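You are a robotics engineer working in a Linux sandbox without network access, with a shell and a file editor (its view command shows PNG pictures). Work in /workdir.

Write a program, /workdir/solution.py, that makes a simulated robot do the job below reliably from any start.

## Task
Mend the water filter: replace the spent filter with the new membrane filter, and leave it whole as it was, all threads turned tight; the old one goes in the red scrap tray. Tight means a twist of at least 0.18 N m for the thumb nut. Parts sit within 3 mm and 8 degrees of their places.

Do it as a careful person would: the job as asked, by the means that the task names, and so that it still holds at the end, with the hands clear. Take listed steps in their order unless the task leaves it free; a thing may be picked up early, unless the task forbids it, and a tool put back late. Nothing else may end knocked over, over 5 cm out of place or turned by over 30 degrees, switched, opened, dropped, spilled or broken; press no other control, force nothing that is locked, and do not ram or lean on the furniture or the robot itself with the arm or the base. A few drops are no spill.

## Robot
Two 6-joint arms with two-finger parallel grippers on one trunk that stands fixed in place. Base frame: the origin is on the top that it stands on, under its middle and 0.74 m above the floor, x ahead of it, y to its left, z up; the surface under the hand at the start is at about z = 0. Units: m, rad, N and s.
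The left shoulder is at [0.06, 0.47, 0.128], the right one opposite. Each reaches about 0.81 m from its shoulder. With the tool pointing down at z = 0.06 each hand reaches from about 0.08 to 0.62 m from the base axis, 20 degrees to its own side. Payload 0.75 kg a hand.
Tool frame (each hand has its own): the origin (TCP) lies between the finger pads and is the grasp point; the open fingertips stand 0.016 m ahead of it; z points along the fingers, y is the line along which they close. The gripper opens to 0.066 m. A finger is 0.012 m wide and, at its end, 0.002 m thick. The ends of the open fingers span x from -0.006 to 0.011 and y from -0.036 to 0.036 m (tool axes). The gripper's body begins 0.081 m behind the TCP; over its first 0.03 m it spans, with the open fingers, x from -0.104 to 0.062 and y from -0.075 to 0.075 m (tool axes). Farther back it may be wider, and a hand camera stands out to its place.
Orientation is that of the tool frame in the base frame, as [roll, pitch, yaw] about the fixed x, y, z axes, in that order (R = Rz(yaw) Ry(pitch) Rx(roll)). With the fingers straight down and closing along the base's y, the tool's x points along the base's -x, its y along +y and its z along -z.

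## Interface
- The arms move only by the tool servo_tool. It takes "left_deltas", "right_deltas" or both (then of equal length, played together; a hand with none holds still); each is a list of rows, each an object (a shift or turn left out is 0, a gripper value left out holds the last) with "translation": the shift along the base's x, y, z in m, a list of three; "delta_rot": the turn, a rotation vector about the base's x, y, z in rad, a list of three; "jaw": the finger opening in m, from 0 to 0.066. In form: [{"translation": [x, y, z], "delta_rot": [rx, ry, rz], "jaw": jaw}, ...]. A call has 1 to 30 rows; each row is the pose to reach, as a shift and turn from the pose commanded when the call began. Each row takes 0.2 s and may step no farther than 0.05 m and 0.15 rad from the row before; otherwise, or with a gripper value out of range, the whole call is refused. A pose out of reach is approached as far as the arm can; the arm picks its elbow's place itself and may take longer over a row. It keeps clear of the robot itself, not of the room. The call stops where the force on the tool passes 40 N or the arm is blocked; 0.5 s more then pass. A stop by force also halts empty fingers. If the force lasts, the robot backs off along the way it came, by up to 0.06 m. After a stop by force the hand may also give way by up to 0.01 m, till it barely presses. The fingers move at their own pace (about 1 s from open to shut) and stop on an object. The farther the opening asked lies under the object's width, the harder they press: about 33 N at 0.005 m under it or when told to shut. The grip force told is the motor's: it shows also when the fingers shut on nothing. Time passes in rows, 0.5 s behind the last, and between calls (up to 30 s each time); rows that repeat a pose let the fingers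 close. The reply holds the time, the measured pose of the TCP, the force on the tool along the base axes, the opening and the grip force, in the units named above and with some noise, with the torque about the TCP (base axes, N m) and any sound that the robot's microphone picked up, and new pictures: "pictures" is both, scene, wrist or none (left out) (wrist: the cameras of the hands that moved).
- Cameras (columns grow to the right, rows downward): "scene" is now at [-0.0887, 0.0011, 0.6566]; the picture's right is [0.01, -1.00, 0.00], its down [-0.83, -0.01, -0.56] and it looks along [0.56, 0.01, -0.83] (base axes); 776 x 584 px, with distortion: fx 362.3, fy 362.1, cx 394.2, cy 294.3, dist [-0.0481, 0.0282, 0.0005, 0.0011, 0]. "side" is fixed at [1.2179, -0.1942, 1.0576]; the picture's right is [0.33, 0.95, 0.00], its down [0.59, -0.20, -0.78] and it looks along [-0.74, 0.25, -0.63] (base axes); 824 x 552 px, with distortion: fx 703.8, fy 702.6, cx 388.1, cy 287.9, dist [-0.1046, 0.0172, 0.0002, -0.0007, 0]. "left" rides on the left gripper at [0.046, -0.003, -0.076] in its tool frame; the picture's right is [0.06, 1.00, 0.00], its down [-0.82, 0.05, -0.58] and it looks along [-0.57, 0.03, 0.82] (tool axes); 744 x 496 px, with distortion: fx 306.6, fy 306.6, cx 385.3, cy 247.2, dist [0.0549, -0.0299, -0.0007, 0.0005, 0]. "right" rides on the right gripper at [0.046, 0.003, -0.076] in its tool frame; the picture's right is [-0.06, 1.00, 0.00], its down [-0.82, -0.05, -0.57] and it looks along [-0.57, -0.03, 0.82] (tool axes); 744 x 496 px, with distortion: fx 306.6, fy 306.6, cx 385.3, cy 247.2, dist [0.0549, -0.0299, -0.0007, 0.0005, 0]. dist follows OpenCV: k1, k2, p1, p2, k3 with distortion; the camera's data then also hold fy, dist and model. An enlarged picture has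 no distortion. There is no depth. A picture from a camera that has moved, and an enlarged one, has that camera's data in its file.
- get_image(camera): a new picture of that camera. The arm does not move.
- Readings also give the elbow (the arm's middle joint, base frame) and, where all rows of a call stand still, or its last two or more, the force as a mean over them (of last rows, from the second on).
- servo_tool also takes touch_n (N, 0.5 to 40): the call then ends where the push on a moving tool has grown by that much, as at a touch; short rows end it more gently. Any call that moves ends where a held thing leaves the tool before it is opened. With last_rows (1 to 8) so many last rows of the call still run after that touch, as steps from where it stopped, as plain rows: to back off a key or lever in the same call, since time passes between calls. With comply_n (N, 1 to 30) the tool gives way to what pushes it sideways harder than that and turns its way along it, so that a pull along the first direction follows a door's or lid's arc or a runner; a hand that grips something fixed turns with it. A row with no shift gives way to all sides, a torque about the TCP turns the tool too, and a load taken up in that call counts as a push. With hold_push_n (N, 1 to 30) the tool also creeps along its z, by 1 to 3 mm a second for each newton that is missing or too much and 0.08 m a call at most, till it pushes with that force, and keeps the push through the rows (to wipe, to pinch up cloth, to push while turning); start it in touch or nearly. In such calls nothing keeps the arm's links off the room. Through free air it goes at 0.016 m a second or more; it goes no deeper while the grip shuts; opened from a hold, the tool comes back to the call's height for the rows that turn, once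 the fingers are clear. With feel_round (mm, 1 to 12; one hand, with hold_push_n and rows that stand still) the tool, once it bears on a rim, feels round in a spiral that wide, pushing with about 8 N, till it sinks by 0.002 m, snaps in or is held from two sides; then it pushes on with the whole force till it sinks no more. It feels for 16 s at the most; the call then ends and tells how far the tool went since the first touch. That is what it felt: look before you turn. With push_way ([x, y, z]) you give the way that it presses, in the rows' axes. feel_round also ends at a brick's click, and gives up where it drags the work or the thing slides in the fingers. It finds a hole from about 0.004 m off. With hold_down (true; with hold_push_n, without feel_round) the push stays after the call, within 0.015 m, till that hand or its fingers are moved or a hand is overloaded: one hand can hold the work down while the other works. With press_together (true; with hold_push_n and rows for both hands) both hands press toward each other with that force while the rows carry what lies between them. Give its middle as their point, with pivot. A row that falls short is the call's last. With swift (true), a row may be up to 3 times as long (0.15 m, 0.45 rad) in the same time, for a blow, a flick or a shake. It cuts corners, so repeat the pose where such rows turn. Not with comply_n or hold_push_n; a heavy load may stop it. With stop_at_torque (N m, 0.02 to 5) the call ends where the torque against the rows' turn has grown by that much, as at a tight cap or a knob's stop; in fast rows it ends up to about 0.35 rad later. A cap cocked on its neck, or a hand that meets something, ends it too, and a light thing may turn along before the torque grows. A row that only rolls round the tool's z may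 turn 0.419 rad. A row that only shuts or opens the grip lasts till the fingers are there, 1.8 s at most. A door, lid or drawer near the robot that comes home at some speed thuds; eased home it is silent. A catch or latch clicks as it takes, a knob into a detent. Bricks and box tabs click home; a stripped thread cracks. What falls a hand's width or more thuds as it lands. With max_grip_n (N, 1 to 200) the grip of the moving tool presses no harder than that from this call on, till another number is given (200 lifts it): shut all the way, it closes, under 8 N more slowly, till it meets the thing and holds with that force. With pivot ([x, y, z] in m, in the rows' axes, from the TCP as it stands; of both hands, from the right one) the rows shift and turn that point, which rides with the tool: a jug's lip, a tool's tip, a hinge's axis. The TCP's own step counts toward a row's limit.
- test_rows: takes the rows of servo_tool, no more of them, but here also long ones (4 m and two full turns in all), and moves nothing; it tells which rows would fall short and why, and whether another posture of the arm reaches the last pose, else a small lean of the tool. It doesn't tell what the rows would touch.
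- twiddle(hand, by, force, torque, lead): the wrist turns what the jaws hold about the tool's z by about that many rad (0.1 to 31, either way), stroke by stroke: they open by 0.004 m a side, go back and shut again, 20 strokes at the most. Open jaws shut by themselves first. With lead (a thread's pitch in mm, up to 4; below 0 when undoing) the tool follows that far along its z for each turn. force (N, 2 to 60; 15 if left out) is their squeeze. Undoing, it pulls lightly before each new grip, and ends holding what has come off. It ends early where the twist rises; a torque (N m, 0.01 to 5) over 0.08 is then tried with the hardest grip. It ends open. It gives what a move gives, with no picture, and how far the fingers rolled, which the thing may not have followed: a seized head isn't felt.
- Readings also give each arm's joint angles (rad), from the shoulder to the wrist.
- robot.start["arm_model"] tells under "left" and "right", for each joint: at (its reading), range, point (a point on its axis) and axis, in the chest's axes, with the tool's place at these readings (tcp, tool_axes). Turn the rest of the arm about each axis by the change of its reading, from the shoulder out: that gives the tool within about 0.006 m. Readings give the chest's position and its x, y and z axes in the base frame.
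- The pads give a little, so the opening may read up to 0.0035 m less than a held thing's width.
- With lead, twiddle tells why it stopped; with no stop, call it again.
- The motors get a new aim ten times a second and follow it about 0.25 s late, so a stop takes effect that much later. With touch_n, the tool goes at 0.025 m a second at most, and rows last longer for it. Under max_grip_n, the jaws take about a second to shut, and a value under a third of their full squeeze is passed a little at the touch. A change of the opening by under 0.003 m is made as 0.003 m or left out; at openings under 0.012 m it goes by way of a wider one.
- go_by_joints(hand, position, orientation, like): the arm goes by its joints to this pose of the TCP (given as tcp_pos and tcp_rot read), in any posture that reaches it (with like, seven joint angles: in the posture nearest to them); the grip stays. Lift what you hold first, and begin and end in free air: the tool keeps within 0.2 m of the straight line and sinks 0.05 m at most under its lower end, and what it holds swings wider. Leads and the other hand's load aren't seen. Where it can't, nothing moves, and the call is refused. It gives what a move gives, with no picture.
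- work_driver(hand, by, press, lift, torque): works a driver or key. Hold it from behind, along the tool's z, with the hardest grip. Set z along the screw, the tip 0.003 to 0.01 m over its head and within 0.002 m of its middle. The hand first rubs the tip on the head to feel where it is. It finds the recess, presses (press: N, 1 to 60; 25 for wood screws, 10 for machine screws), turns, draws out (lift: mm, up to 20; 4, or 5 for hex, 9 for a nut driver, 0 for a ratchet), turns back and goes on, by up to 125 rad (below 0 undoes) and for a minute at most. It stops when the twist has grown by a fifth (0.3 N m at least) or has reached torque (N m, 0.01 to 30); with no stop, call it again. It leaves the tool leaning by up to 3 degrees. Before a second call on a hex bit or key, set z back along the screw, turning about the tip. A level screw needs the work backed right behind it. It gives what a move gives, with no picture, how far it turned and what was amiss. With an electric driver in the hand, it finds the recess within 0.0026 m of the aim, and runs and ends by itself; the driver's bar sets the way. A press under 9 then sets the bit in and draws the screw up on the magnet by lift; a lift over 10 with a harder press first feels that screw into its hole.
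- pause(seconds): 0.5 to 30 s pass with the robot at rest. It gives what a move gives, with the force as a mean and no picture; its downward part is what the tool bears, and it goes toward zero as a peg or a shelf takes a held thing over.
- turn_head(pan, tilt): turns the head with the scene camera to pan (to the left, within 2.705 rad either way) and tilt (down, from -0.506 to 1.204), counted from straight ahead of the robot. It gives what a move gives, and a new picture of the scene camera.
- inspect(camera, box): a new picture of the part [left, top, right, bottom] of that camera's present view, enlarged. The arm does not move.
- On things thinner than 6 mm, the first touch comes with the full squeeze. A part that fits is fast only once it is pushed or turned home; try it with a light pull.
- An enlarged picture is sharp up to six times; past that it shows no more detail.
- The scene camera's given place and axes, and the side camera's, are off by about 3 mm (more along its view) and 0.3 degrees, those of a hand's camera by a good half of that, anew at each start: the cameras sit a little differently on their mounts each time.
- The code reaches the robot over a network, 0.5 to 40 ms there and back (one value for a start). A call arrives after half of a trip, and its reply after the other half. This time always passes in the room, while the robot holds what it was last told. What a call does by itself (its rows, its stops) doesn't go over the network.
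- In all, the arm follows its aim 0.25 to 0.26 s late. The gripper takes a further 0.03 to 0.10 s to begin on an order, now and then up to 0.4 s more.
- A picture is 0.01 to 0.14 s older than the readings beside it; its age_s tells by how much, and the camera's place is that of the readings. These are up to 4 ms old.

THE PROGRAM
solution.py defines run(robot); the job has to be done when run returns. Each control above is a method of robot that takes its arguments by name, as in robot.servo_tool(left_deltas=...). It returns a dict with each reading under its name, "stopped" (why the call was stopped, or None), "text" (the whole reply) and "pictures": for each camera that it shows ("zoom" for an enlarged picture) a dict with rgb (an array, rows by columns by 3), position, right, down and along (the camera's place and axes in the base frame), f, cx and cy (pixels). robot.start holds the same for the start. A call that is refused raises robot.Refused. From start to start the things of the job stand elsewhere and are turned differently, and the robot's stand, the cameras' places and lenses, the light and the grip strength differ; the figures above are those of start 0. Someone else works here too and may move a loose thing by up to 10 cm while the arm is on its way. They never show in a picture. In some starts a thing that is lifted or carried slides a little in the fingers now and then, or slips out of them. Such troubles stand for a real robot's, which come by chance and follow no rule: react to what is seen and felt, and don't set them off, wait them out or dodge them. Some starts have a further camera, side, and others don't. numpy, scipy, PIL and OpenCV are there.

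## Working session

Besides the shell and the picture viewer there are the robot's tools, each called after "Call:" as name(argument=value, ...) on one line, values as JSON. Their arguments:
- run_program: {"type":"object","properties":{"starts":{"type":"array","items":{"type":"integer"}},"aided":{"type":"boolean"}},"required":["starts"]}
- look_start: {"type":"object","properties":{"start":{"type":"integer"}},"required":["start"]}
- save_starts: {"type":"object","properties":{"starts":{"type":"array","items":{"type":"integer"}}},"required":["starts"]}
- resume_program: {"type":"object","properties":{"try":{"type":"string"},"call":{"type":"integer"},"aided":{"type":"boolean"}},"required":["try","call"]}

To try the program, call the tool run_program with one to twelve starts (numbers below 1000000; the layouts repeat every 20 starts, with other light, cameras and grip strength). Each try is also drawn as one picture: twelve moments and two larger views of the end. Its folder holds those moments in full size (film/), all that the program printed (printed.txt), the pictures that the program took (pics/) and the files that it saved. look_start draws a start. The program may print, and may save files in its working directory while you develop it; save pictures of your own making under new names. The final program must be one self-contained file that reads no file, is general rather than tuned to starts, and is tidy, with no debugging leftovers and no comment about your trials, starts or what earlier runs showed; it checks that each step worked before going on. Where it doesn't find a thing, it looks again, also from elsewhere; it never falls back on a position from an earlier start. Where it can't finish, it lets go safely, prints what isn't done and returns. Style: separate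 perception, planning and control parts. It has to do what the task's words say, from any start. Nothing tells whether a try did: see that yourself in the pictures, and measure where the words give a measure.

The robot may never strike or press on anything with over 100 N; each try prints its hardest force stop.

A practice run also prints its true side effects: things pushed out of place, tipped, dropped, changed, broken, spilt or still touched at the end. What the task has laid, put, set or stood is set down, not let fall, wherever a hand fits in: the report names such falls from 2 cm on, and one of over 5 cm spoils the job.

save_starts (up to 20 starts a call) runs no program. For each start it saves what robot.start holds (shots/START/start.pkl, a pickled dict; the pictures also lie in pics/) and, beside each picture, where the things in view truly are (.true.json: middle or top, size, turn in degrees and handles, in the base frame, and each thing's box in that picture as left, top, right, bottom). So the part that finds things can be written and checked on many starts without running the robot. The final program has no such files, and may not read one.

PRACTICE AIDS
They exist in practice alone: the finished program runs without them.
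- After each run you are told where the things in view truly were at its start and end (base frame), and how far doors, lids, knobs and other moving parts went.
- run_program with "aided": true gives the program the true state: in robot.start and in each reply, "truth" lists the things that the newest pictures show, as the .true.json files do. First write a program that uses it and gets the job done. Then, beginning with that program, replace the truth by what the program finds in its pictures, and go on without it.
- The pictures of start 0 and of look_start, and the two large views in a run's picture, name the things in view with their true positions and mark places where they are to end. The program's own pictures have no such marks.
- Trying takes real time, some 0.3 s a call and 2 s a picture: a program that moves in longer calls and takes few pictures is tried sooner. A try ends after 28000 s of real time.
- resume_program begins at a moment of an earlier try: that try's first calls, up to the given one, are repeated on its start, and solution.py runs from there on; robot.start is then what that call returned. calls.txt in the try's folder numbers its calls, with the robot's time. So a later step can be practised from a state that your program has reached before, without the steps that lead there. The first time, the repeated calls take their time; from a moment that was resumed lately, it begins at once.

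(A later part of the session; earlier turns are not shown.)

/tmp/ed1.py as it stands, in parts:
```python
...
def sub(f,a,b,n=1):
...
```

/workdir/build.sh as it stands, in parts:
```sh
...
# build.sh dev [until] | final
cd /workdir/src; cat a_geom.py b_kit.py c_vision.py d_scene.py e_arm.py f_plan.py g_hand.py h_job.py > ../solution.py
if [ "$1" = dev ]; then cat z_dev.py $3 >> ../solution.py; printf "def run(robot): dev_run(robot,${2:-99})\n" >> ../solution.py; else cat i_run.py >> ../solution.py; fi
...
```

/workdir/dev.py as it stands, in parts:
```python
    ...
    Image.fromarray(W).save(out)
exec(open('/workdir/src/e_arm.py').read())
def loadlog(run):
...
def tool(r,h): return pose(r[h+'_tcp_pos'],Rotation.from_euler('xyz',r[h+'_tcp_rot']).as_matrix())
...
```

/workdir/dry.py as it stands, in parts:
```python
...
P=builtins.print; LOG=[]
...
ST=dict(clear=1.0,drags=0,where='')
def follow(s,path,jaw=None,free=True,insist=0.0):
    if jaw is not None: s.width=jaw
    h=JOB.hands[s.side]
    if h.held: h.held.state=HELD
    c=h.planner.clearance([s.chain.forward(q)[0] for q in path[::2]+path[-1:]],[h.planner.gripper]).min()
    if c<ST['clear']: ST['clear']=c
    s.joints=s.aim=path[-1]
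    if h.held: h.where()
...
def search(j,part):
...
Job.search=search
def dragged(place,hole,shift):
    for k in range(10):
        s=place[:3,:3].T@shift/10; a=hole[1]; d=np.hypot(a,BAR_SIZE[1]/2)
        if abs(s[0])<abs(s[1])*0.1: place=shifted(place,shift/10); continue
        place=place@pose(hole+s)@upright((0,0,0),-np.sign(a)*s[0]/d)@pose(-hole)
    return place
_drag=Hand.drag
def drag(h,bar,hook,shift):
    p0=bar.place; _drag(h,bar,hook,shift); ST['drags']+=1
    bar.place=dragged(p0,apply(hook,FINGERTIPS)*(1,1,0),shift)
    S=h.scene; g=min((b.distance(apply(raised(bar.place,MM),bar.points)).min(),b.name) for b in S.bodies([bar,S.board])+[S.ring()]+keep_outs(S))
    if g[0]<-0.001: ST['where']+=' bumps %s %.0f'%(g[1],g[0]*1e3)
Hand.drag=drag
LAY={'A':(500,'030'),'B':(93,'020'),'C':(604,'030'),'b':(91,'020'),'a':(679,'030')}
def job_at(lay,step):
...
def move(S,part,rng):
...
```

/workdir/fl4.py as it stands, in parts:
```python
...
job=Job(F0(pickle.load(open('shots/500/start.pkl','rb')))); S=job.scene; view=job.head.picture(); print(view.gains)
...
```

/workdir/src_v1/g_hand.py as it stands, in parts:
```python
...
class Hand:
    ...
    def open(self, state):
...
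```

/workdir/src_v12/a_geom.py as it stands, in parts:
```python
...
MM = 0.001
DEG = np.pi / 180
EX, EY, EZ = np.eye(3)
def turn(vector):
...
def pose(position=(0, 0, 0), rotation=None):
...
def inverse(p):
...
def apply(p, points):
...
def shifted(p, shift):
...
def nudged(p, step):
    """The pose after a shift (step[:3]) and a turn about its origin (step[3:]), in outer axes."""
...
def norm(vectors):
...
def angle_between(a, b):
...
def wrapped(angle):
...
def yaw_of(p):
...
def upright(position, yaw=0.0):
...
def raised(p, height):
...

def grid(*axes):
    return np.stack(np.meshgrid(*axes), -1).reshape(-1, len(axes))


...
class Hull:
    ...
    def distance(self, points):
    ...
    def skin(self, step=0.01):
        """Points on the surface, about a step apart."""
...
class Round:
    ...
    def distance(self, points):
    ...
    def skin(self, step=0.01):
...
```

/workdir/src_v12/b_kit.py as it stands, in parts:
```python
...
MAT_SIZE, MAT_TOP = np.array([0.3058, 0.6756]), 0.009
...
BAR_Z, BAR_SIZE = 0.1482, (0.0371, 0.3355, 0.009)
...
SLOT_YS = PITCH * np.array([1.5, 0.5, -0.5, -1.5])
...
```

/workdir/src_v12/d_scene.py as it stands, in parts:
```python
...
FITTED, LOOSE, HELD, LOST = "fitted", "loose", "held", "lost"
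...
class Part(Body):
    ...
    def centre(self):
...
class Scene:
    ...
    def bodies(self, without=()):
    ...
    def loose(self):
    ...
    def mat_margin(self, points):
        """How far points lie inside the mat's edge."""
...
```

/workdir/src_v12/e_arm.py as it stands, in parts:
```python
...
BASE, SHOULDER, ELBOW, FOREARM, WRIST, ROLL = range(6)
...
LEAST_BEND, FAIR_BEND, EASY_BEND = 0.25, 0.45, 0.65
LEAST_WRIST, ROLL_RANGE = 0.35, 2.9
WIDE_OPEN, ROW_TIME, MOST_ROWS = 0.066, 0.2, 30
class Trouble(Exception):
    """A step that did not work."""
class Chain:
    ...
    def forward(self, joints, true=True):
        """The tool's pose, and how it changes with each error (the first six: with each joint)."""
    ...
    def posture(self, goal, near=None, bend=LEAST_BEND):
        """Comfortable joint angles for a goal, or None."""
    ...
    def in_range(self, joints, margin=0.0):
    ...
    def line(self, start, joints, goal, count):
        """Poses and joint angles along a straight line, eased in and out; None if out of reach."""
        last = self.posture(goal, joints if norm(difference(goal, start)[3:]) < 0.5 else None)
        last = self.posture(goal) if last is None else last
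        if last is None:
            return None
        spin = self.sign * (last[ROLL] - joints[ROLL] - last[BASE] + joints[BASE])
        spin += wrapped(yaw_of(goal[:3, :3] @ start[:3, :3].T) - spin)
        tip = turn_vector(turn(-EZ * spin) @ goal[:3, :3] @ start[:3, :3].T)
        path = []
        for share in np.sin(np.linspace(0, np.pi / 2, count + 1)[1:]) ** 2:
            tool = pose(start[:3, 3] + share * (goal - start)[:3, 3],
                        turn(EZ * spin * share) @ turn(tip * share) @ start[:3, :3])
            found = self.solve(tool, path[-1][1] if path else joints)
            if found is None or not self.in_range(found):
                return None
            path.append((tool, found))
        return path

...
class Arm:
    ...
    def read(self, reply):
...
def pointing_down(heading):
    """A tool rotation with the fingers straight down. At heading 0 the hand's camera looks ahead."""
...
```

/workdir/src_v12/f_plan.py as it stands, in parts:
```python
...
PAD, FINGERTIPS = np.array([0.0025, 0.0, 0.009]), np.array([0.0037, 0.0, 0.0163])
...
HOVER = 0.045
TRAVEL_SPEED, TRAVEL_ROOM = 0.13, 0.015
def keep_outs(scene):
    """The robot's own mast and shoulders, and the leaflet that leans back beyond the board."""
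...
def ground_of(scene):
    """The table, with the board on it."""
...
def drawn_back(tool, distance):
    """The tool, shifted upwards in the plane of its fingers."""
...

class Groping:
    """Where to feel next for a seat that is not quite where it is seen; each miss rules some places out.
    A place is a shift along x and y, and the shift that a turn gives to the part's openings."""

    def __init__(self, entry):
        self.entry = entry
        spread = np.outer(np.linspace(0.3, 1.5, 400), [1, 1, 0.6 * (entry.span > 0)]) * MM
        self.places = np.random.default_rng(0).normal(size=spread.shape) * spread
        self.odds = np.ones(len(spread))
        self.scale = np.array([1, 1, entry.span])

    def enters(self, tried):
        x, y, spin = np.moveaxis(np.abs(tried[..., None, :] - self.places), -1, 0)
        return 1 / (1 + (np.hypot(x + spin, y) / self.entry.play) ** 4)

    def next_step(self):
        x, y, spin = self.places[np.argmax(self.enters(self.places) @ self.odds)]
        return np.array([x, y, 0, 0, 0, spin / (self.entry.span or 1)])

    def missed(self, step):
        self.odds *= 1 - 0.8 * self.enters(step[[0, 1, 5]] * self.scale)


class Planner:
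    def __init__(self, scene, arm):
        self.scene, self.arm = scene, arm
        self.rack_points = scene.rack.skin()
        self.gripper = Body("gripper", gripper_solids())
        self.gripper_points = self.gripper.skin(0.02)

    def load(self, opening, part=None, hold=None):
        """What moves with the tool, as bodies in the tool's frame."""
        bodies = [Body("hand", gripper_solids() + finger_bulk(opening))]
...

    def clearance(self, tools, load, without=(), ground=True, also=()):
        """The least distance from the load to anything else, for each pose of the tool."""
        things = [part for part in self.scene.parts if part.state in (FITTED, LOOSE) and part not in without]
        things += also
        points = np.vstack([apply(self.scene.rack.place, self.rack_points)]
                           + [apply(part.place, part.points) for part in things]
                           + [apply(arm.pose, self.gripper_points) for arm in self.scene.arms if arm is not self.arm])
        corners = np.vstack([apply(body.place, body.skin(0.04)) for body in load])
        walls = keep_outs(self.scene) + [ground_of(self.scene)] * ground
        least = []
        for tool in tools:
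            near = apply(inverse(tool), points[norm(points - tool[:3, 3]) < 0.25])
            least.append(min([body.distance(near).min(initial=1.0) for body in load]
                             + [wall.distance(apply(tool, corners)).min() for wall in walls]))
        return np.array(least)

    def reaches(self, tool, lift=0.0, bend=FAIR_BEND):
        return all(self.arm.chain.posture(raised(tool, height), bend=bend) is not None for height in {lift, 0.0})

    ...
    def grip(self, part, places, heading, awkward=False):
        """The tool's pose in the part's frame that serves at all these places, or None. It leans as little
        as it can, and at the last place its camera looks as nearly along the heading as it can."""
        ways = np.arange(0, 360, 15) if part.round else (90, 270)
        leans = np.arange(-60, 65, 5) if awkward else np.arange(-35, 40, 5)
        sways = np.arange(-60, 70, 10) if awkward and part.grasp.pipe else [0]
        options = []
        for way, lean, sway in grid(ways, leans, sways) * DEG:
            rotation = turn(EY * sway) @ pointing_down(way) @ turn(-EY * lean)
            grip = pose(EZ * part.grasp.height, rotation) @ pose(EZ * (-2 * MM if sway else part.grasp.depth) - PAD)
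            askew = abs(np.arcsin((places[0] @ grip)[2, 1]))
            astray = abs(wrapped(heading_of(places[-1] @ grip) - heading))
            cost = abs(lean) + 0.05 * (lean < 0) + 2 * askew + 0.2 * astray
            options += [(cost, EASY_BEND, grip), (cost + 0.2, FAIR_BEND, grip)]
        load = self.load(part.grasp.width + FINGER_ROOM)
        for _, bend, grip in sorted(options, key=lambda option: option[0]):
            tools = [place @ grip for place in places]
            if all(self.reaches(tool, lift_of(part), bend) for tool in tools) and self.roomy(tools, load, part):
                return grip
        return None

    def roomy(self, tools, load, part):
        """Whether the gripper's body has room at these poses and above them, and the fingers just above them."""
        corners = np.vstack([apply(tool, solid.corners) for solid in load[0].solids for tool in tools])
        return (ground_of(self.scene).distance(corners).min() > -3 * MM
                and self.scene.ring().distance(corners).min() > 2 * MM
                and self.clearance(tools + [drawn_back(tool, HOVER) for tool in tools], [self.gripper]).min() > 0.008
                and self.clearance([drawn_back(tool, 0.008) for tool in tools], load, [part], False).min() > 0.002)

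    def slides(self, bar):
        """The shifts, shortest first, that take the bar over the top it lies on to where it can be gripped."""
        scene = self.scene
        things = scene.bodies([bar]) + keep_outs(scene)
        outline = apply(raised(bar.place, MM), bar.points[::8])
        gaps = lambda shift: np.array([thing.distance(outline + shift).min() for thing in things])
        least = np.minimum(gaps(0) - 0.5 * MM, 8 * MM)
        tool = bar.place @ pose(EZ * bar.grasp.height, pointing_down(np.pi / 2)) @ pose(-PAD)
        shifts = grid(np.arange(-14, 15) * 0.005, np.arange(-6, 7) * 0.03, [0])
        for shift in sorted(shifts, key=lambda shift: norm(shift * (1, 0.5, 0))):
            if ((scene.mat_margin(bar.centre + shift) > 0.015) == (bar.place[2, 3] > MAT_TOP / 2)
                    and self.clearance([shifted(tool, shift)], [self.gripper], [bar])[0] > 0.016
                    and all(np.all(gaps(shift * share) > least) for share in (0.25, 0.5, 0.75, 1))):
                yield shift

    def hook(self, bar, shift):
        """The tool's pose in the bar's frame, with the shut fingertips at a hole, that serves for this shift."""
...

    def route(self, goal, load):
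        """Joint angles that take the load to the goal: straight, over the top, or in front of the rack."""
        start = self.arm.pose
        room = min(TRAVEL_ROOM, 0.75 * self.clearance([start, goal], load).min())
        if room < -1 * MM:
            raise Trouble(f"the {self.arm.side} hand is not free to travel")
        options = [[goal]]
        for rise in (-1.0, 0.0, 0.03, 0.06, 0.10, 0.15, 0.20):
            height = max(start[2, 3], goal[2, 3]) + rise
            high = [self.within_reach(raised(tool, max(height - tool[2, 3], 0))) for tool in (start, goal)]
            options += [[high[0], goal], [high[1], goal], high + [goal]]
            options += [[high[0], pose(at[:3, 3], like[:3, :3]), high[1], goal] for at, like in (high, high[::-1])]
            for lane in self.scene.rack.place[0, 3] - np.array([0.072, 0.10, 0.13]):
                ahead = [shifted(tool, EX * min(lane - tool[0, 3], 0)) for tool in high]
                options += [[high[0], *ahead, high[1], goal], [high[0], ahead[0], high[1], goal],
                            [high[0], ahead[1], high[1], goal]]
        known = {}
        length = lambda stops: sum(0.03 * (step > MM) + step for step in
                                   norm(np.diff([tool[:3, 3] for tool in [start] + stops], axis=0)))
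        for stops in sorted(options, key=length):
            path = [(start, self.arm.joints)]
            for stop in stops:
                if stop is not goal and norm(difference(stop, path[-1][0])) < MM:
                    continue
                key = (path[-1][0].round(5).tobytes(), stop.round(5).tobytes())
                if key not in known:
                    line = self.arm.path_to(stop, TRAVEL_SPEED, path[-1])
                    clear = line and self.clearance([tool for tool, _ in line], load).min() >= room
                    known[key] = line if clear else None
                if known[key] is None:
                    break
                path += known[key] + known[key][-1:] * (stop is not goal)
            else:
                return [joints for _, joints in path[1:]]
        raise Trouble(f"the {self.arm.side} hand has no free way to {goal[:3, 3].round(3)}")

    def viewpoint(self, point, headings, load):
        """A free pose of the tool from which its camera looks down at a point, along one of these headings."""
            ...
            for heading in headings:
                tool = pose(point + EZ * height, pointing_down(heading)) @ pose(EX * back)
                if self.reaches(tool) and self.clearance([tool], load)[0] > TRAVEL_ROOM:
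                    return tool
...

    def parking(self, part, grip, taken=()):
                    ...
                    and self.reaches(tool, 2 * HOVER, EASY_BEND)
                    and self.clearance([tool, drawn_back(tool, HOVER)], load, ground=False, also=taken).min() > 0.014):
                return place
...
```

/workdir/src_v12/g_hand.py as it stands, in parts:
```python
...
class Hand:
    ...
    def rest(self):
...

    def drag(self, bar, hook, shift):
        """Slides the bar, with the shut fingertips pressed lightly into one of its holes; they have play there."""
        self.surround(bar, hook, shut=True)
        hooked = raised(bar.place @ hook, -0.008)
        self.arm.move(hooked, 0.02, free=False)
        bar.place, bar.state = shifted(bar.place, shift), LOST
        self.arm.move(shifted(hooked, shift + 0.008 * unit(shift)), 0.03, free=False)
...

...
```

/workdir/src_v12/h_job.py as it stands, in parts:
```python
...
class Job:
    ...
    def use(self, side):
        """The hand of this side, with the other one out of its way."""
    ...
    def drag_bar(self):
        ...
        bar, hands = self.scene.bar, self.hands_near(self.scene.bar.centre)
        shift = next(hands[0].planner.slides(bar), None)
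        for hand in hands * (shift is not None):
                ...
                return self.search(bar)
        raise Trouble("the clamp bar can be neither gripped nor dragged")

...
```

```bash
cd /workdir/src && python3 - <<'E'
exec(open('/tmp/ed1.py').read())
between('f_plan.py','    def clearance(self, tools','    def reaches(','''    def gauge(self, load, without=(), ground=True, also=()):
        """A function that tells the least distance from the load to anything else at a pose of the tool."""
        things = [part for part in self.scene.parts if part.state in (FITTED, LOOSE) and part not in without]
        things += also
        points = np.vstack([apply(self.scene.rack.place, self.rack_points)]
                           + [apply(part.place, part.points) for part in things]
                           + [apply(arm.pose, self.gripper_points) for arm in self.scene.arms if arm is not self.arm])
        corners = np.vstack([apply(body.place, body.skin(0.04)) for body in load])
        walls = keep_outs(self.scene) + [ground_of(self.scene)] * ground

        def least(tool):
            near = apply(inverse(tool), points[norm(points - tool[:3, 3]) < 0.25])
            return min([body.distance(near).min(initial=1.0) for body in load]
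                       + [wall.distance(apply(tool, corners)).min() for wall in walls])
        return least

    def clearance(self, tools, load, **exceptions):
        """The least distance from the load to anything else, over these poses of the tool."""
        return min(map(self.gauge(load, **exceptions), tools))

''')
sub('f_plan.py','''for tool in tools], [self.gripper]).min() > 0.008
                and self.clearance([drawn_back(tool, 0.008) for tool in tools], load, [part], False).min() > 0.002)''',
'''for tool in tools], [self.gripper]) > 0.008
                and self.clearance([drawn_back(tool, 0.008) for tool in tools], load, without=[part],
                                   ground=False) > 0.002)''')
sub('f_plan.py','''self.clearance([shifted(tool, shift)], [self.gripper], [bar])[0] > 0.016''','''self.clearance([shifted(tool, shift)], [self.gripper], without=[bar]) > 0.016''')
sub('f_plan.py','''self.clearance([tool], load)[0] > TRAVEL_ROOM''','''self.clearance([tool], load) > TRAVEL_ROOM''')
sub('f_plan.py','''also=taken).min() > 0.014''','''also=taken) > 0.014''')
between('f_plan.py','    def route(self, goal, load):','        options = [[goal]]','''    def route(self, goal, load):
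        """Joint angles that take the load to the goal, clear of everything."""
        gauge = self.gauge(load)
        room = min(TRAVEL_ROOM, 0.75 * gauge(self.arm.pose), 0.75 * gauge(goal))
        if room < -1 * MM:
            raise Trouble(f"the {self.arm.side} hand is not free to travel")
        free = lambda tool: gauge(tool) >= room
        path = self.plain_route(goal, free) or Detour(self.arm.chain, free).between(self.arm.joints, goal)
        if path is None:
            raise Trouble(f"the {self.arm.side} hand has no free way to {goal[:3, 3].round(3)}")
        return path

    def plain_route(self, goal, free):
        """Joint angles along straight lines to the goal: directly, over the top, or in front of the rack."""
        start = self.arm.pose
''')
sub('f_plan.py','''                    clear = line and self.clearance([tool for tool, _ in line], load).min() >= room
                    known[key] = line if clear else None
''','''                    known[key] = line if line and all(free(tool) for tool, _ in line) else None
''')
sub('f_plan.py','''                return [joints for _, joints in path[1:]]
        raise Trouble(f"the {self.arm.side} hand has no free way to {goal[:3, 3].round(3)}")
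''','''                return [joints for _, joints in path[1:]]
        return None
''')
sub('f_plan.py','''class Planner:
''','''class Detour:
    """A way round things where no plain one is free. Two trees of straight moves of the joints grow from the
    two ends, towards postures picked at random, till they meet."""

    # How far the hand's outline moves for each radian of a joint
    LEVERS = np.array([0.5, 0.5, 0.35, 0.2, 0.2, 0.18])
    STEP = 0.008

    def __init__(self, chain, free):
        self.chain = chain
        self.free = lambda joints: free(chain.forward(joints)[0])
        self.random = np.random.default_rng(0)

    def length(self, first, last):
        return norm((last - first) * self.LEVERS)

    def advance(self, first, last):
        """How far the joints get on a straight move."""
        steps = np.linspace(first, last, int(self.length(first, last) / self.STEP) + 2)
        return [first, *itertools.takewhile(self.free, steps[1:])][-1]

    def grow(self, tree, target):
        """Lengthens the nearest branch of a tree towards a posture, and gives that branch."""
        branch = min(tree, key=lambda branch: self.length(branch[-1], target))
        reached = self.advance(branch[-1], target)
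        if self.length(branch[-1], reached) > 0:
            branch = branch + [reached]
            tree.append(branch)
        return branch

    def pick(self, first, last):
        """A posture near the straight move, in which the hand leans as it does on that move."""
        base, shoulder, elbow, roll = self.random.normal(size=4) * (0.3, 0.3, 0.5, 1.5) * self.random.uniform(0.2, 1)
        joints = first + self.random.choice([0, self.random.random(), 1]) * (last - first)
        joints = joints + (base, shoulder, elbow, 0, -shoulder - elbow, roll)
        joints[ROLL] = np.clip(joints[ROLL], -ROLL_RANGE, ROLL_RANGE)
        return joints

    def between(self, first, goal):
        """Joint angles, one for each row, from these to a pose of the tool; or None."""
        last = self.chain.posture(goal)
        trees = [[first]], [[last]]
        for attempt in range(800 * (last is not None)):
            target = self.pick(first, last)
            if self.chain.in_range(target, 0.05) and target[ELBOW] > LEAST_BEND and target[WRIST] > LEAST_WRIST:
                lead = self.grow(trees[attempt % 2], target)
                answer = self.grow(trees[1 - attempt % 2], lead[-1])
                if self.length(lead[-1], answer[-1]) == 0:
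                    return self.rows((answer + lead[::-1] if attempt % 2 else lead + answer[::-1]))
        return None

    def rows(self, stops):
        """Eases from stop to stop, and leaves out those that are not needed."""
        path = []
        while len(stops) > 1:
            skip = next((k for k in range(len(stops) - 1, 1, -1)
                         if self.length(self.advance(stops[0], stops[k]), stops[k]) == 0), 1)
            count = int(self.length(stops[0], stops[skip]) / (0.7 * TRAVEL_SPEED * ROW_TIME)) + 2
            path += [stops[0] + share * (stops[skip] - stops[0]) for share in eased(count)] + [stops[skip]]
            stops = stops[skip:]
        return path


class Planner:
''')
sub('e_arm.py','for share in np.sin(np.linspace(0, np.pi / 2, count + 1)[1:]) ** 2:','for share in eased(count):')
sub('a_geom.py','''def grid(*axes):''','''def eased(count):
    """So many shares of a way, up to the whole, that begin and end slowly."""
    return np.sin(np.linspace(0, np.pi / 2, count + 1)[1:]) ** 2


def grid(*axes):''')
E
grep -n "clearance" *.py | cut -c1-150
cd .. && python3 - <<'E'
s=open('dry.py').read()
s=s.replace("c=h.planner.clearance([s.chain.forward(q)[0] for q in path[::2]+path[-1:]],[h.planner.gripper]).min()","c=np.min(h.planner.clearance([s.chain.forward(q)[0] for q in path[::2]+path[-1:]],[h.planner.gripper]))")
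a=s.index('def dragged'); b=s.index('_drag=Hand.drag')
s=s[:a]+'''def dragged(place,hole,shift):
    for k in range(10):
        s=place[:3,:3].T@shift/10; a=hole[1]; d=abs(a)+BAR_SIZE[1]/2*PIVOT[0]
        place=place@pose(hole+s)@upright((0,0,0),-np.sign(a)*s[0]/d)@pose(-hole)
    return place
PIVOT=[float(os.environ.get('PIVOT',1))]
if 'Detour' in globals():
    _between=Detour.between
    def between_(d,first,goal):
        t0=time.process_time(); r=_between(d,first,goal)
        tilt=r and max(angle_between(-d.chain.forward(q)[0][:3,2],EZ) for q in r)/DEG
        ST['where']+=' detour(%s,%.0fs,lean %s)'%(r and len(r),time.process_time()-t0,r and '%.0f<%.0f>%.0f'%(angle_between(-d.chain.forward(first)[0][:3,2],EZ)/DEG,tilt,angle_between(-goal[:3,2],EZ)/DEG)); return r
    Detour.between=between_
'''+s[b:]
open('dry.py','w').write(s)
E
export OMP_NUM_THREADS=1; python3 - <<'E'
exec(open('/workdir/dry.py').read().split("if __name__")[0])
j=job_at('A',9); c=j.hands['left'].arm.chain; q=c.posture(j.hands['left'].home); P(q, c.axes.round(2))
for d in ([0,.2,0,0,-.2,0],[0,.2,0,0,.2,0],[0,0,.2,0,-.2,0],[0,0,.2,0,.2,0]): P(d,c.forward(q+d)[0][:3,2].round(2))
E
```

```text
f_plan.py:157:    def clearance(self, tools, load, **exceptions):
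f_plan.py:214:                and self.clearance(tools + [drawn_back(tool, HOVER) for tool in tools], [self.gripper]) > 0.008
f_plan.py:215:                and self.clearance([drawn_back(tool, 0.008) for tool in tools], load, without=[part],
f_plan.py:229:                    and self.clearance([shifted(tool, shift)], [self.gripper], without=[bar]) > 0.016
f_plan.py:294:                if self.reaches(tool) and self.clearance([tool], load) > TRAVEL_ROOM:
f_plan.py:318:                    and self.clearance([tool, drawn_back(tool, HOVER)], load, ground=False, also=taken) > 0.014):
[ 0.53390153 -0.49961078  1.79912708 -0.00899537  1.81497829  0.48576799] [[ 0.    0.   -1.  ]
 [ 0.86  0.51  0.  ]
 [ 0.86  0.51  0.  ]
 [-0.47  0.81 -0.36]
 [ 0.86  0.51  0.  ]
 [ 0.01 -0.01  1.  ]]
[0, 0.2, 0, 0, -0.2, 0] [ 0.  0. -1.]
[0, 0.2, 0, 0, 0.2, 0] [-0.34  0.2  -0.92]
[0, 0, 0.2, 0, -0.2, 0] [ 0.  0. -1.]
[0, 0, 0.2, 0, 0.2, 0] [-0.34  0.2  -0.92]
```

```bash
cd /workdir && export OMP_NUM_THREADS=1; (timeout 560 python3 dry.py 9 20 0 BAC > /tmp/d1.txt 2>&1 & timeout 560 python3 dry.py 14,15 20 0 BC > /tmp/d2.txt 2>&1; wait); cut -c1-260 /tmp/d1.txt /tmp/d2.txt
```

```text
    B 9 1 FAIL [-79.7 -81.9] -2 drags 0  clear 1000 6 ['the clamp bar can be neither gripped nor dragged.']
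    B 9 3 FAIL [-90.4 -113.1] -0 drags 36  bumps robot -11 bumps robot -11 bumps robot -11 bumps robot -11 bumps robot -11 bumps robot -11 bumps robot -11 bumps robot -11 bumps robot -11 bumps robot -11 bumps robot -11 bumps robot -11 bumps robot -11 bumps rob
    B 9 4 FAIL [-148.9 16.7] -5 drags 0  clear 1000 6 ['the clamp bar can be neither gripped nor dragged.']
    B 9 8 ok [-105.6 32.3] -0 drags 1  clear 3 0 []
    B 9 12 FAIL [-85.3 -92.5] -0 drags 0  clear 1000 6 ['the clamp bar can be neither gripped nor dragged.']
    B 9 13 FAIL [-76.6 -42.8] -0 drags 1  clear 11 6 ['the clamp bar can be neither gripped nor dragged.']
    B 9 14 ok [-136.0 71.0] -0 drags 0  detour(31,0s,lean 15<15>15) detour(69,1s,lean 15<15>0) clear 10 0 []
    B 9 15 ok [-100.1 41.7] -2 drags 0  clear 8 1 ['the left hand cannot reach [0.143 0.1   0.026].']
    B 9 16 FAIL [-76.9 -0.7] -0 drags 1  clear 8 6 ['the clamp bar can be neither gripped nor dragged.']
9 B {'dragged': 8, 'FAIL': 6, 'ok': 5, 'trouble': 1} time 26 max 154 least clear -1
    B 14 1 ok [-191.5 150.0] -0 drags 0  detour(69,1s,lean 5<5>5) clear 10 0 []
    B 14 3 ok [-194.3 145.3] -0 drags 0  detour(66,1s,lean 10<10>10) clear 13 0 []
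    B 14 12 ok [-283.5 173.0] -0 drags 0  detour(48,1s,lean 0<0>0) clear 25 0 []
    B 14 15 ok [-261.1 151.8] 13 drags 0  detour(52,2s,lean 5<5>5) clear 12 0 []
14 B {'ok': 20} time 2 max 5 least clear 7
    C 14 6 ok [-276.5 196.9] -4 drags 0  detour(56,2s,lean 10<10>10) clear 18 0 []
    C 14 9 ok [-245.7 198.9] -3 drags 0  detour(74,1s,lean 10<10>10) clear 16 0 []
    C 14 18 ok [-231.4 165.9] 14 drags 0  detour(73,2s,lean 10<10>10) clear 11 0 []
14 C {'ok': 20} time 2 max 6 least clear 8
    B 15 13 ok [-191.6 -308.9] -0 drags 0  detour(35,0s,lean 0<25>25) clear 14 0 []
15 B {'ok': 20} time 2 max 5 least clear 6
    C 15 6 ok [-210.9 -269.2] 19 drags 0  detour(35,0s,lean 0<30>30) clear 10 0 []
15 C {'ok': 20} time 1 max 5 least clear 9
```

```bash
cd /workdir && export OMP_NUM_THREADS=1; cat > t90.py <<'E'
import sys; A=sys.argv[1:]
exec(open('/workdir/dry.py').read().split("if __name__")[0])
np.set_printoptions(precision=3,suppress=True,linewidth=200)
for a in A:
    lay,seed=a.split(','); job=job_at(lay,9); S=job.scene; bar=S.bar; p0=bar.place
    move(S,bar,np.random.default_rng([int(seed),9,ord(lay)]))
    P(a,'rack',S.rack.place[:2,3],'board',S.board.place[:2,3],'parked',p0[:3,3],'now',bar.place[:3,3],[(p.name,p.centre[:2].round(3)) for p in S.loose() if p is not bar])
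    t0=time.time(); sh=list(job.hands['right'].planner.slides(bar)); P(len(sh),np.array(sh[:6])[:,:2].tolist() if sh else '',time.time()-t0)
    if sh:
      for h in job.hands.values():
        t0=time.time(); k=h.planner.hook(bar,sh[0]); P(h.side,k is not None and (apply(k,FINGERTIPS),k[:3,2]),time.time()-t0)
E
python3 t90.py B,1 B,3 B,4 B,12 B,13 B,16; sed -n 1,120p src/d_scene.py
```

```text
B,1 rack [ 0.266 -0.004] board [ 0.257 -0.003] parked [ 0.147 -0.03   0.009] now [ 0.186 -0.085  0.009] [('scrap tray', array([0.257, 0.265])), ('spent filter', array([0.256, 0.267])), ('left thumb nut', array([0.296, 0.407])), ('right thumb nut', array([ 0.292, -0.415])), ('left pipe link', array([0.056, 0.188])), ('right pipe link', array([ 0.136, -0.265]))]
0  1.4901394844055176
B,3 rack [ 0.266 -0.004] board [ 0.257 -0.003] parked [ 0.147 -0.03   0.009] now [ 0.176 -0.117  0.009] [('scrap tray', array([0.257, 0.265])), ('spent filter', array([0.256, 0.267])), ('left thumb nut', array([0.296, 0.407])), ('right thumb nut', array([ 0.292, -0.415])), ('left pipe link', array([0.056, 0.188])), ('right pipe link', array([ 0.136, -0.265]))]
1 [[0.015, -0.18]] 1.4184293746948242
left False 23.962741374969482
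right (array([0.   , 0.095, 0.009]), array([ 0.242,  0.242, -0.94 ])) 30.86541199684143
B,4 rack [ 0.266 -0.004] board [ 0.257 -0.003] parked [ 0.147 -0.03   0.009] now [0.117 0.013 0.009] [('scrap tray', array([0.257, 0.265])), ('spent filter', array([0.256, 0.267])), ('left thumb nut', array([0.296, 0.407])), ('right thumb nut', array([ 0.292, -0.415])), ('left pipe link', array([0.056, 0.188])), ('right pipe link', array([ 0.136, -0.265]))]
0  1.0434956550598145
B,12 rack [ 0.266 -0.004] board [ 0.257 -0.003] parked [ 0.147 -0.03   0.009] now [ 0.181 -0.096  0.009] [('scrap tray', array([0.257, 0.265])), ('spent filter', array([0.256, 0.267])), ('left thumb nut', array([0.296, 0.407])), ('right thumb nut', array([ 0.292, -0.415])), ('left pipe link', array([0.056, 0.188])), ('right pipe link', array([ 0.136, -0.265]))]
0  2.060802459716797
B,13 rack [ 0.266 -0.004] board [ 0.257 -0.003] parked [ 0.147 -0.03   0.009] now [ 0.19  -0.046  0.009] [('scrap tray', array([0.257, 0.265])), ('spent filter', array([0.256, 0.267])), ('left thumb nut', array([0.296, 0.407])), ('right thumb nut', array([ 0.292, -0.415])), ('left pipe link', array([0.056, 0.188])), ('right pipe link', array([ 0.136, -0.265]))]
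2 [[-0.04, 0.03], [-0.04, 0.06]] 2.397594451904297
left False 35.824739933013916
right (array([ 0.   , -0.095,  0.009]), array([ 0.242,  0.242, -0.94 ])) 22.489284992218018
B,16 rack [ 0.266 -0.004] board [ 0.257 -0.003] parked [ 0.147 -0.03   0.009] now [ 0.189 -0.004  0.009] [('scrap tray', array([0.257, 0.265])), ('spent filter', array([0.256, 0.267])), ('left thumb nut', array([0.296, 0.407])), ('right thumb nut', array([ 0.292, -0.415])), ('left pipe link', array([0.056, 0.188])), ('right pipe link', array([ 0.136, -0.265]))]
3 [[-0.04, 0.0], [-0.04, -0.03], [-0.04, 0.03]] 1.287067174911499
left (array([0.   , 0.095, 0.009]), array([ 0.299, -0.299, -0.906])) 26.293055772781372
right (array([ 0.   , -0.095,  0.009]), array([ 0.299,  0.299, -0.906])) 30.999608278274536
# ======================================================================================
# Perception: the scene, with where each thing is believed to be
# ======================================================================================

FITTED, LOOSE, HELD, LOST = "fitted", "loose", "held", "lost"
STANDING = np.eye(4)
SIDES = {"left": 1, "right": -1}

# Where a part is pinched, above its underside, and how wide it is there; how much deeper the middle
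# of the pads goes; and whether it is a level pipe there, which can also be taken from the side
Grasp = collections.namedtuple("Grasp", "height width depth pipe", defaults=(0.0, False))
# The height at which a part begins to enter its seat, how far to the side it may then be,
# and how far from its middle its two openings are
Entry = collections.namedtuple("Entry", "height play span")


class Part(Body):
    """A thing that can move. 'seat' is its place in the rack's frame. 'rests' are the ways it
    can lie on a flat top, each with the turn after which it looks the same (0: any turn).
    'lay_by' is the spot, in the rack's frame, near which it is best put aside."""

    def __init__(self, name, solids, material, rests, seat=None, grasp=None, entry=None, lay_by=None):
        super().__init__(name, solids)
        self.material, self.rests, self.seat = material, rests, seat
        self.grasp, self.entry, self.lay_by = grasp, entry, lay_by
        self.state = LOST if seat is None else FITTED
        self.points = self.skin()
        low, high = self.points.min(0), self.points.max(0)
        self.middle, self.size = (low + high) / 2, float(np.median(high - low))
        self.round = rests[0][1] == 0

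    @property
    def centre(self):
        return apply(self.place, self.middle)

    @property
    def tilt(self):
        return angle_between(self.place[:3, 2], EZ)

    @property
    def stands(self):
        return self.tilt < 20 * DEG

    def level(self, way):
        """The height of the opening that is the last to get anywhere on the way up (1) or down (-1)."""
        return self.place[2, 3] - way * abs(self.place[2, 1]) * self.entry.span

    def stand_in(self, place):
        """A twin of the part at a place where it is going to be."""
        twin = copy.copy(self)
        twin.place = place
        return twin

    def core(self):
        """Some points just under the surface where that has the part's own colour, and its normals there."""
        points = np.vstack([solid.skin() for solid in self.solids if solid.material == self.material])
        low, high = self.solids[0].label or (np.inf, np.inf)
        points = points[(points[:, 2] < low) | (points[:, 2] > high)]
        points = points[np.random.default_rng(0).permutation(len(points))[:100]]
        body = Body(self.name, self.solids)
        normals = unit(np.array([body.distance(points + MM * axis) - body.distance(points - MM * axis)
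                                 for axis in np.eye(3)]).T)
        return points - 2 * MM * normals, normals


def on_its_side(axis, height):
    return pose((0, 0, height), turn(axis * np.pi / 2))


def new_filter(name, colour, seat=None, lay_by=(-0.08, 0.17, 0)):
    rests = [(STANDING, 0), (on_its_side(EY, FILTER_RADIUS), 2 * np.pi)]
    return Part(name, filter_solids(colour), colour, rests, seat, Grasp(0.138, 2 * NIPPLE_RADIUS),
                Entry(BASE_TOP, 2 * MM, 0), lay_by)


def level_freedom(members, position, shift, spin=0.0):
    return Freedom(members, pose(position), [shift, shift, 0, 0, 0, spin])


def camera_freedom(view):
    """A fixed camera may be a little off its told place."""
    spread, error = np.repeat([3 * MM, 0.3 * DEG], 3), inverse(view.told) @ view.place
    freedom = Freedom([view], view.place, spread)
    freedom.moved = np.r_[error[:3, 3], turn_vector(error[:3, :3])] / spread
    return freedom


class Scene:
    def __init__(self):
        self.board = Body("board", board_solids())
        self.rack = Body("rack", rack_solids())
        self.tray = Part("scrap tray", tray_solids(), "red", [(STANDING, np.pi)])
        self.fresh = new_filter("new filter", FRESH, lay_by=(-0.065, -0.30, 0))
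        self.bar = Part("clamp bar", bar_solids(), "steel", [(STANDING, np.pi)], pose((0, 0, BAR_Z)),
                        Grasp(0.0085, BAR_SIZE[0]), Entry(STUD_TOP, 1.2 * MM, STUD_Y), (-0.12, -0.035, 0))
        self.studs, self.nuts, self.links = {}, {}, {}
        for side, sign in SIDES.items():
            self.studs[side] = Part(f"{side} stud", stud_solids(), "screw", [(STANDING, 0)],
                                    pose((0, sign * STUD_Y, BAR_Z)))
            self.nuts[side] = Part(f"{side} thumb nut", nut_solids(), "black",
                                   [(STANDING, 0), (on_its_side(EY, NUT_RADIUS), np.pi)],
                                   pose((0, sign * STUD_Y, NUT_Z)), Grasp(0.0115, 2 * NUT_RADIUS),
                                   Entry(STUD_TOP, 1.3 * MM, 0), (0.03, sign * 0.41, 0))
            self.links[side] = Part(f"{side} pipe link", link_solids(), "white",
                                    [(STANDING, np.pi), (on_its_side(EY, 0.0125), 2 * np.pi)],
                                    pose((0, sign * PITCH, LINK_Z)), Grasp(PIPE_Z, 2 * PIPE_RADIUS, 0.0076, True),
                                    Entry(FOOT_Z + FILTER_HEIGHT, 1.3 * MM, PITCH / 2), (-0.13, sign * 0.23 - 0.035, 0))
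        self.filters = [new_filter("spent filter" if colour == SPENT else f"{colour} filter", colour, np.eye(4))
                        for colour in FITTED_COLOURS]
        self.spent = self.filters[FITTED_COLOURS.index(SPENT)]
        self.parts = [self.tray, self.fresh, self.bar, *self.filters,
                      *self.studs.values(), *self.nuts.values(), *self.links.values()]
        self.stock(FITTED_COLOURS)
        for part in self.assembly()[1:]:
            part.place = self.seat_of(part)
        self.rack_doubt = 3 * MM
        self.label_votes = np.zeros(180)
        self.arms = []

    def stock(self, colours):
```

```bash
cd /workdir/src && python3 - <<'E'
exec(open('/tmp/ed1.py').read())
between('f_plan.py','    def slides(self, bar):','    def route(self','''    def handy_places(self, bar):
        """Places on the top that the bar lies on where there is room to grip it, the best and nearest first."""
        scene, gauge = self.scene, self.gauge([self.gripper], without=[bar])
        grip = pose(EZ * bar.grasp.height, pointing_down(np.pi / 2)) @ pose(-PAD)
        skew = wrapped(2 * (yaw_of(scene.rack.place) - yaw_of(bar.place))) / 2
        options = []
        for x, y, spin in grid(np.arange(-20, 21) * 0.004, np.arange(-9, 10) * 0.02, [0, skew]):
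            place = nudged(bar.place, np.array([x, y, 0, 0, 0, spin]))
            if (scene.mat_margin(place[:3, 3]) > 0.015) == (place[2, 3] > MAT_TOP / 2):
                room = gauge(upright(place[:3, 3], wrapped(2 * yaw_of(place)) / 2) @ grip)
                if room > 0.011:
                    options.append((np.hypot(x, y / 2) + 0.1 * abs(spin) + 4 * max(0.022 - room, 0), place))
        return [place for _, place in sorted(options, key=lambda option: option[0])]

    def swings(self, bar):
        """A bar that is pulled by a hole swings about its far end, so it goes to a handy place one end at a time.
        Gives the end that is to go next (1 or -1) and where that leaves the bar, the best first."""
        things = self.scene.bodies([bar]) + keep_outs(self.scene)
        outline = lambda place: apply(raised(place, MM), bar.points[::8])
        gaps = lambda points: np.array([thing.distance(points).min() for thing in things])
        least = np.minimum(gaps(outline(bar.place)) - MM, 6 * MM)
        free = lambda first, last: all(np.all(gaps(outline(first + share * (last - first))) > least)
                                       for share in (1, 0.75, 0.5, 0.25))
        for target in self.handy_places(bar):
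            steps = {end: apply(inverse(bar.place) @ target, EY * end * BAR_SIZE[1] / 2) for end in (1, -1)}
            along = (steps[1][1] + steps[-1][1]) / 2
            for end in sorted(steps, key=lambda end: -abs(steps[end][0])):
                aside = steps[end][0]
                midway = bar.place @ upright((aside / 2, along, 0), -end * aside / BAR_SIZE[1])
                worthwhile = np.hypot(aside, along) > abs(steps[-end][0]) / 2
                if worthwhile and free(bar.place, midway) and free(midway, target):
                    yield end, midway

    def hook(self, bar, end, place):
        """The tool's pose in the bar's frame, with the shut fingertips at a hole towards this end, that
        serves to pull the bar to a place; or None."""
        around, gauge = np.arange(0, 360, 45) * DEG, self.gauge([self.gripper])
        options = grid(SLOT_YS[SLOT_YS * end > 0], around, around, np.arange(0, 40, 5) * DEG)
        for y, heading, way, lean in sorted(np.unique(options, axis=0), key=lambda option: option[3]):
            rotation = turn(lean * turn(EZ * way)[:, 0]) @ pointing_down(heading)
            hook = pose((0, y, BAR_SIZE[2]), rotation) @ pose(-FINGERTIPS)
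            tools = [shifted(bar.place @ hook, pull_for(bar, hook, place) * share) for share in (0, 1, 0.5)]
            if (all(gauge(tool) > 0.008 for tool in tools) and all(self.reaches(tool, HOVER) for tool in tools)
                    and self.reaches(drawn_back(tools[0], HOVER)) and self.roomy(tools, self.load(0), bar)):
                return hook
        return None

''')
sub('f_plan.py','''class Groping:''','''def pull_for(bar, hook, place):
    """How far the fingertips go that pull the bar to a place."""
    return apply((place - bar.place) @ hook, FINGERTIPS)


class Groping:''')
sub('f_plan.py','sorted(np.unique(options, axis=0), key','sorted(options, key')
sub('g_hand.py','def drag(self, bar, hook, shift):','def drag(self, bar, hook, place):')
sub('g_hand.py','''        hooked = raised(bar.place @ hook, -0.008)
''','''        hooked, shift = raised(bar.place @ hook, -0.008), pull_for(bar, hook, place)
''')
sub('g_hand.py','bar.place, bar.state = shifted(bar.place, shift), LOST','bar.place, bar.state = place, LOST')
between('h_job.py','        shift = next(hands[0].planner.slides','        raise Trouble("the clamp bar can be neither','''        for end, place in itertools.islice(hands[0].planner.swings(bar), 20):
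            for hand in hands:
                hook = hand.planner.hook(bar, end, place)
                if hook is not None:
                    self.use(hand.side).drag(bar, hook, place)
                    hand.rest()
                    return self.search(bar)
''')
E
cd .. && python3 - <<'E'
s=open('dry.py').read()
s=s.replace("def drag(h,bar,hook,shift):\n    p0=bar.place; _drag(h,bar,hook,shift); ST['drags']+=1","def drag(h,bar,hook,shift):\n    p0=bar.place; arg=shift\n    if np.ndim(shift)==2: shift=pull_for(bar,hook,shift)\n    _drag(h,bar,hook,arg); ST['drags']+=1; shift=shift+NOISE.normal(size=3)*(.003,.003,0); ST['where']+=' %s(y%.0f,%s,lean%.0f)'%(h.side[0],apply(hook,FINGERTIPS)[1]*1e3,fmt(shift[:2]),angle_between(-hook[:3,2],EZ)/DEG)*VERB")
s=s.replace("PIVOT=[","NOISE=np.random.default_rng(1); VERB=int(os.environ.get('VERB',0))\nPIVOT=[")
open('dry.py','w').write(s)
E
export OMP_NUM_THREADS=1 VERB=1; (timeout 570 python3 dry.py 9 20 0 B > /tmp/d1.txt 2>&1 & timeout 570 python3 dry.py 9 20 0 AC > /tmp/d2.txt 2>&1; wait); cut -c1-330 /tmp/d1.txt /tmp/d2.txt
```

```text
    B 9 0 ok [-89.3 -50.5] -0 drags 2  r(y-94,[-20.8 22.8],lean5) detour(69,1s,lean 0<30>30) l(y94,[-27.4 3.0],lean30) detour(63,1s,lean 30<33>0) clear 5 0 []
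    B 9 1 ok [-79.7 -81.9] -2 drags 2  detour(58,1s,lean 0<30>30) l(y94,[-32.6 40.8],lean30) detour(62,1s,lean 30<33>0) r(y-94,[-24.5 -0.4],lean10) clear 1 0 []
    B 9 3 ok [-90.4 -113.1] -0 drags 2  r(y-94,[-23.7 139.8],lean5) l(y94,[-26.5 1.1],lean10) clear 6 0 []
    B 9 4 ok [-148.9 16.7] -5 drags 1  l(y94,[2.6 99.1],lean0) detour(23,0s,lean 20<20>20) clear 13 0 []
    B 9 5 ok [-135.3 2.9] -0 drags 1  r(y-94,[11.9 24.0],lean0) clear 11 0 []
    B 9 7 ok [-133.3 28.0] -0 drags 2  l(y94,[4.4 -5.8],lean0) l(y-32,[7.7 0.7],lean5) clear 5 0 []
    B 9 8 ok [-105.6 32.3] -0 drags 1  l(y94,[-3.2 -3.4],lean0) detour(62,1s,lean 5<5>0) clear 8 0 []
    B 9 9 ok [-96.2 28.6] -0 drags 2  l(y94,[-9.5 1.7],lean10) l(y94,[-14.2 15.1],lean0) clear 8 0 []
    B 9 10 ok [-135.5 25.5] -0 drags 1  l(y-32,[9.9 -3.6],lean5) clear 8 0 []
    B 9 11 ok [-156.0 -27.4] -0 drags 2  l(y94,[27.9 16.7],lean10) r(y-94,[12.4 -19.3],lean0) clear 9 0 []
    B 9 12 ok [-85.3 -92.5] -0 drags 2  r(y-94,[-19.9 103.0],lean10) l(y94,[-30.6 2.5],lean15) clear 6 0 []
    B 9 13 ok [-76.6 -42.8] -0 drags 2  r(y-94,[-28.6 -2.6],lean20) l(y94,[-32.2 36.3],lean30) clear 7 0 []
    B 9 14 ok [-136.0 71.0] -0 drags 0  detour(31,0s,lean 15<15>15) detour(69,1s,lean 15<15>0) clear 10 0 []
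    B 9 15 ok [-100.1 41.7] -2 drags 1  l(y94,[-15.1 0.6],lean5) clear 8 0 []
    B 9 16 ok [-76.9 -0.7] -0 drags 2  l(y94,[-34.6 -0.1],lean25) r(y32,[-16.7 63.1],lean5) detour(61,0s,lean 5<5>0) clear 8 0 []
    B 9 19 ok [-94.8 0.2] -0 drags 2  r(y32,[-13.4 23.5],lean15) r(y-94,[-20.1 2.1],lean10) clear 5 0 []
9 B {'dragged': 15, 'ok': 5} time 14 max 59 least clear 1
    A 9 0 ok [-96.7 -50.9] -0 drags 1  r(y94,[-17.7 2.2],lean10) clear 7 0 []
    A 9 1 ok [-207.8 5.8] -0 drags 1  l(y94,[14.9 102.5],lean0) clear 8 0 []
    A 9 2 ok [-194.0 25.1] -0 drags 1  l(y94,[4.7 81.7],lean0) clear 8 0 []
    A 9 3 ok [-105.8 -109.1] 9 drags 1  r(y-94,[-7.9 -19.3],lean0) clear 14 0 []
    A 9 4 ok [-89.3 -63.5] -0 drags 1  r(y94,[-27.2 19.1],lean15) clear 7 0 []
    A 9 5 ok [-70.4 -92.4] -0 drags 2  r(y-94,[-38.8 61.2],lean10) r(y-94,[-33.7 -1.6],lean0) clear 6 0 []
    A 9 7 ok [-92.1 16.4] -0 drags 1  l(y94,[-25.8 -16.6],lean10) bumps left pipe link -3 clear 10 0 []
    A 9 9 ok [-75.9 -115.8] 0 drags 1  r(y32,[-36.9 74.2],lean25) clear 8 0 []
    A 9 10 ok [-80.2 -116.7] -0 drags 2  r(y32,[-27.3 80.3],lean25) r(y-94,[-12.5 -2.5],lean5) clear 7 0 []
    A 9 11 ok [-205.2 -48.2] -0 drags 1  r(y32,[15.5 -98.1],lean10) clear 9 0 []
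    A 9 13 ok [-101.1 3.8] -0 drags 1  r(y32,[-13.4 15.0],lean5) clear 10 0 []
    A 9 15 FAIL [-106.3 -62.9] 9 drags 0  detour(None,0s,lean None) detour(None,0s,lean None) detour(None,0s,lean None) clear 11 6 ['the right hand has no free way to [0.323 0.001 0.217].', 'there is no room to put the clamp bar down.']
    A 9 16 ok [-91.3 -15.6] -0 drags 2  r(y94,[-24.7 -4.1],lean10) r(y94,[-12.7 -2.6],lean0) clear 9 0 []
    A 9 17 ok [-198.9 -39.3] -0 drags 1  r(y94,[0.2 -119.9],lean10) clear 6 0 []
    A 9 18 ok [-101.7 -125.0] 10 drags 1  r(y94,[-10.8 3.2],lean0) clear 12 0 []
    A 9 19 ok [-99.1 -6.0] -0 drags 1  r(y94,[-21.2 1.9],lean5) bumps left pipe link -5 clear 8 0 []
9 A {'dragged': 15, 'ok': 4, 'FAIL': 1} time 8 max 26 least clear 6
    C 9 2 ok [-96.5 -103.8] 0 drags 1  r(y94,[-16.1 -3.4],lean10) clear 9 0 []
    C 9 3 ok [-96.6 -74.7] 0 drags 1  r(y94,[-18.8 -4.0],lean10) clear 8 0 []
    C 9 5 ok [-77.5 -101.8] 0 drags 2  r(y32,[-26.0 0.6],lean20) r(y94,[-18.4 -19.0],lean0) clear 9 0 []
    C 9 8 ok [-84.6 -63.4] 0 drags 2  r(y94,[-27.4 1.8],lean15) r(y94,[-18.0 4.0],lean0) clear 6 0 []
    C 9 11 FAIL [-81.7 12.0] 2 drags 1  r(y94,[-33.5 -18.1],lean15) detour(None,0s,lean None) detour(None,0s,lean None) detour(None,0s,lean None) clear 6 6 ['the right hand has no free way to [ 0.322 -0.05   0.217].', 'there is no room to put the clamp bar down.']
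    C 9 16 ok [-103.1 39.4] -3 drags 1  r(y94,[-16.1 -1.5],lean5) clear 9 0 []
9 C {'ok': 14, 'dragged': 5, 'FAIL': 1} time 3 max 14 least clear 6
```

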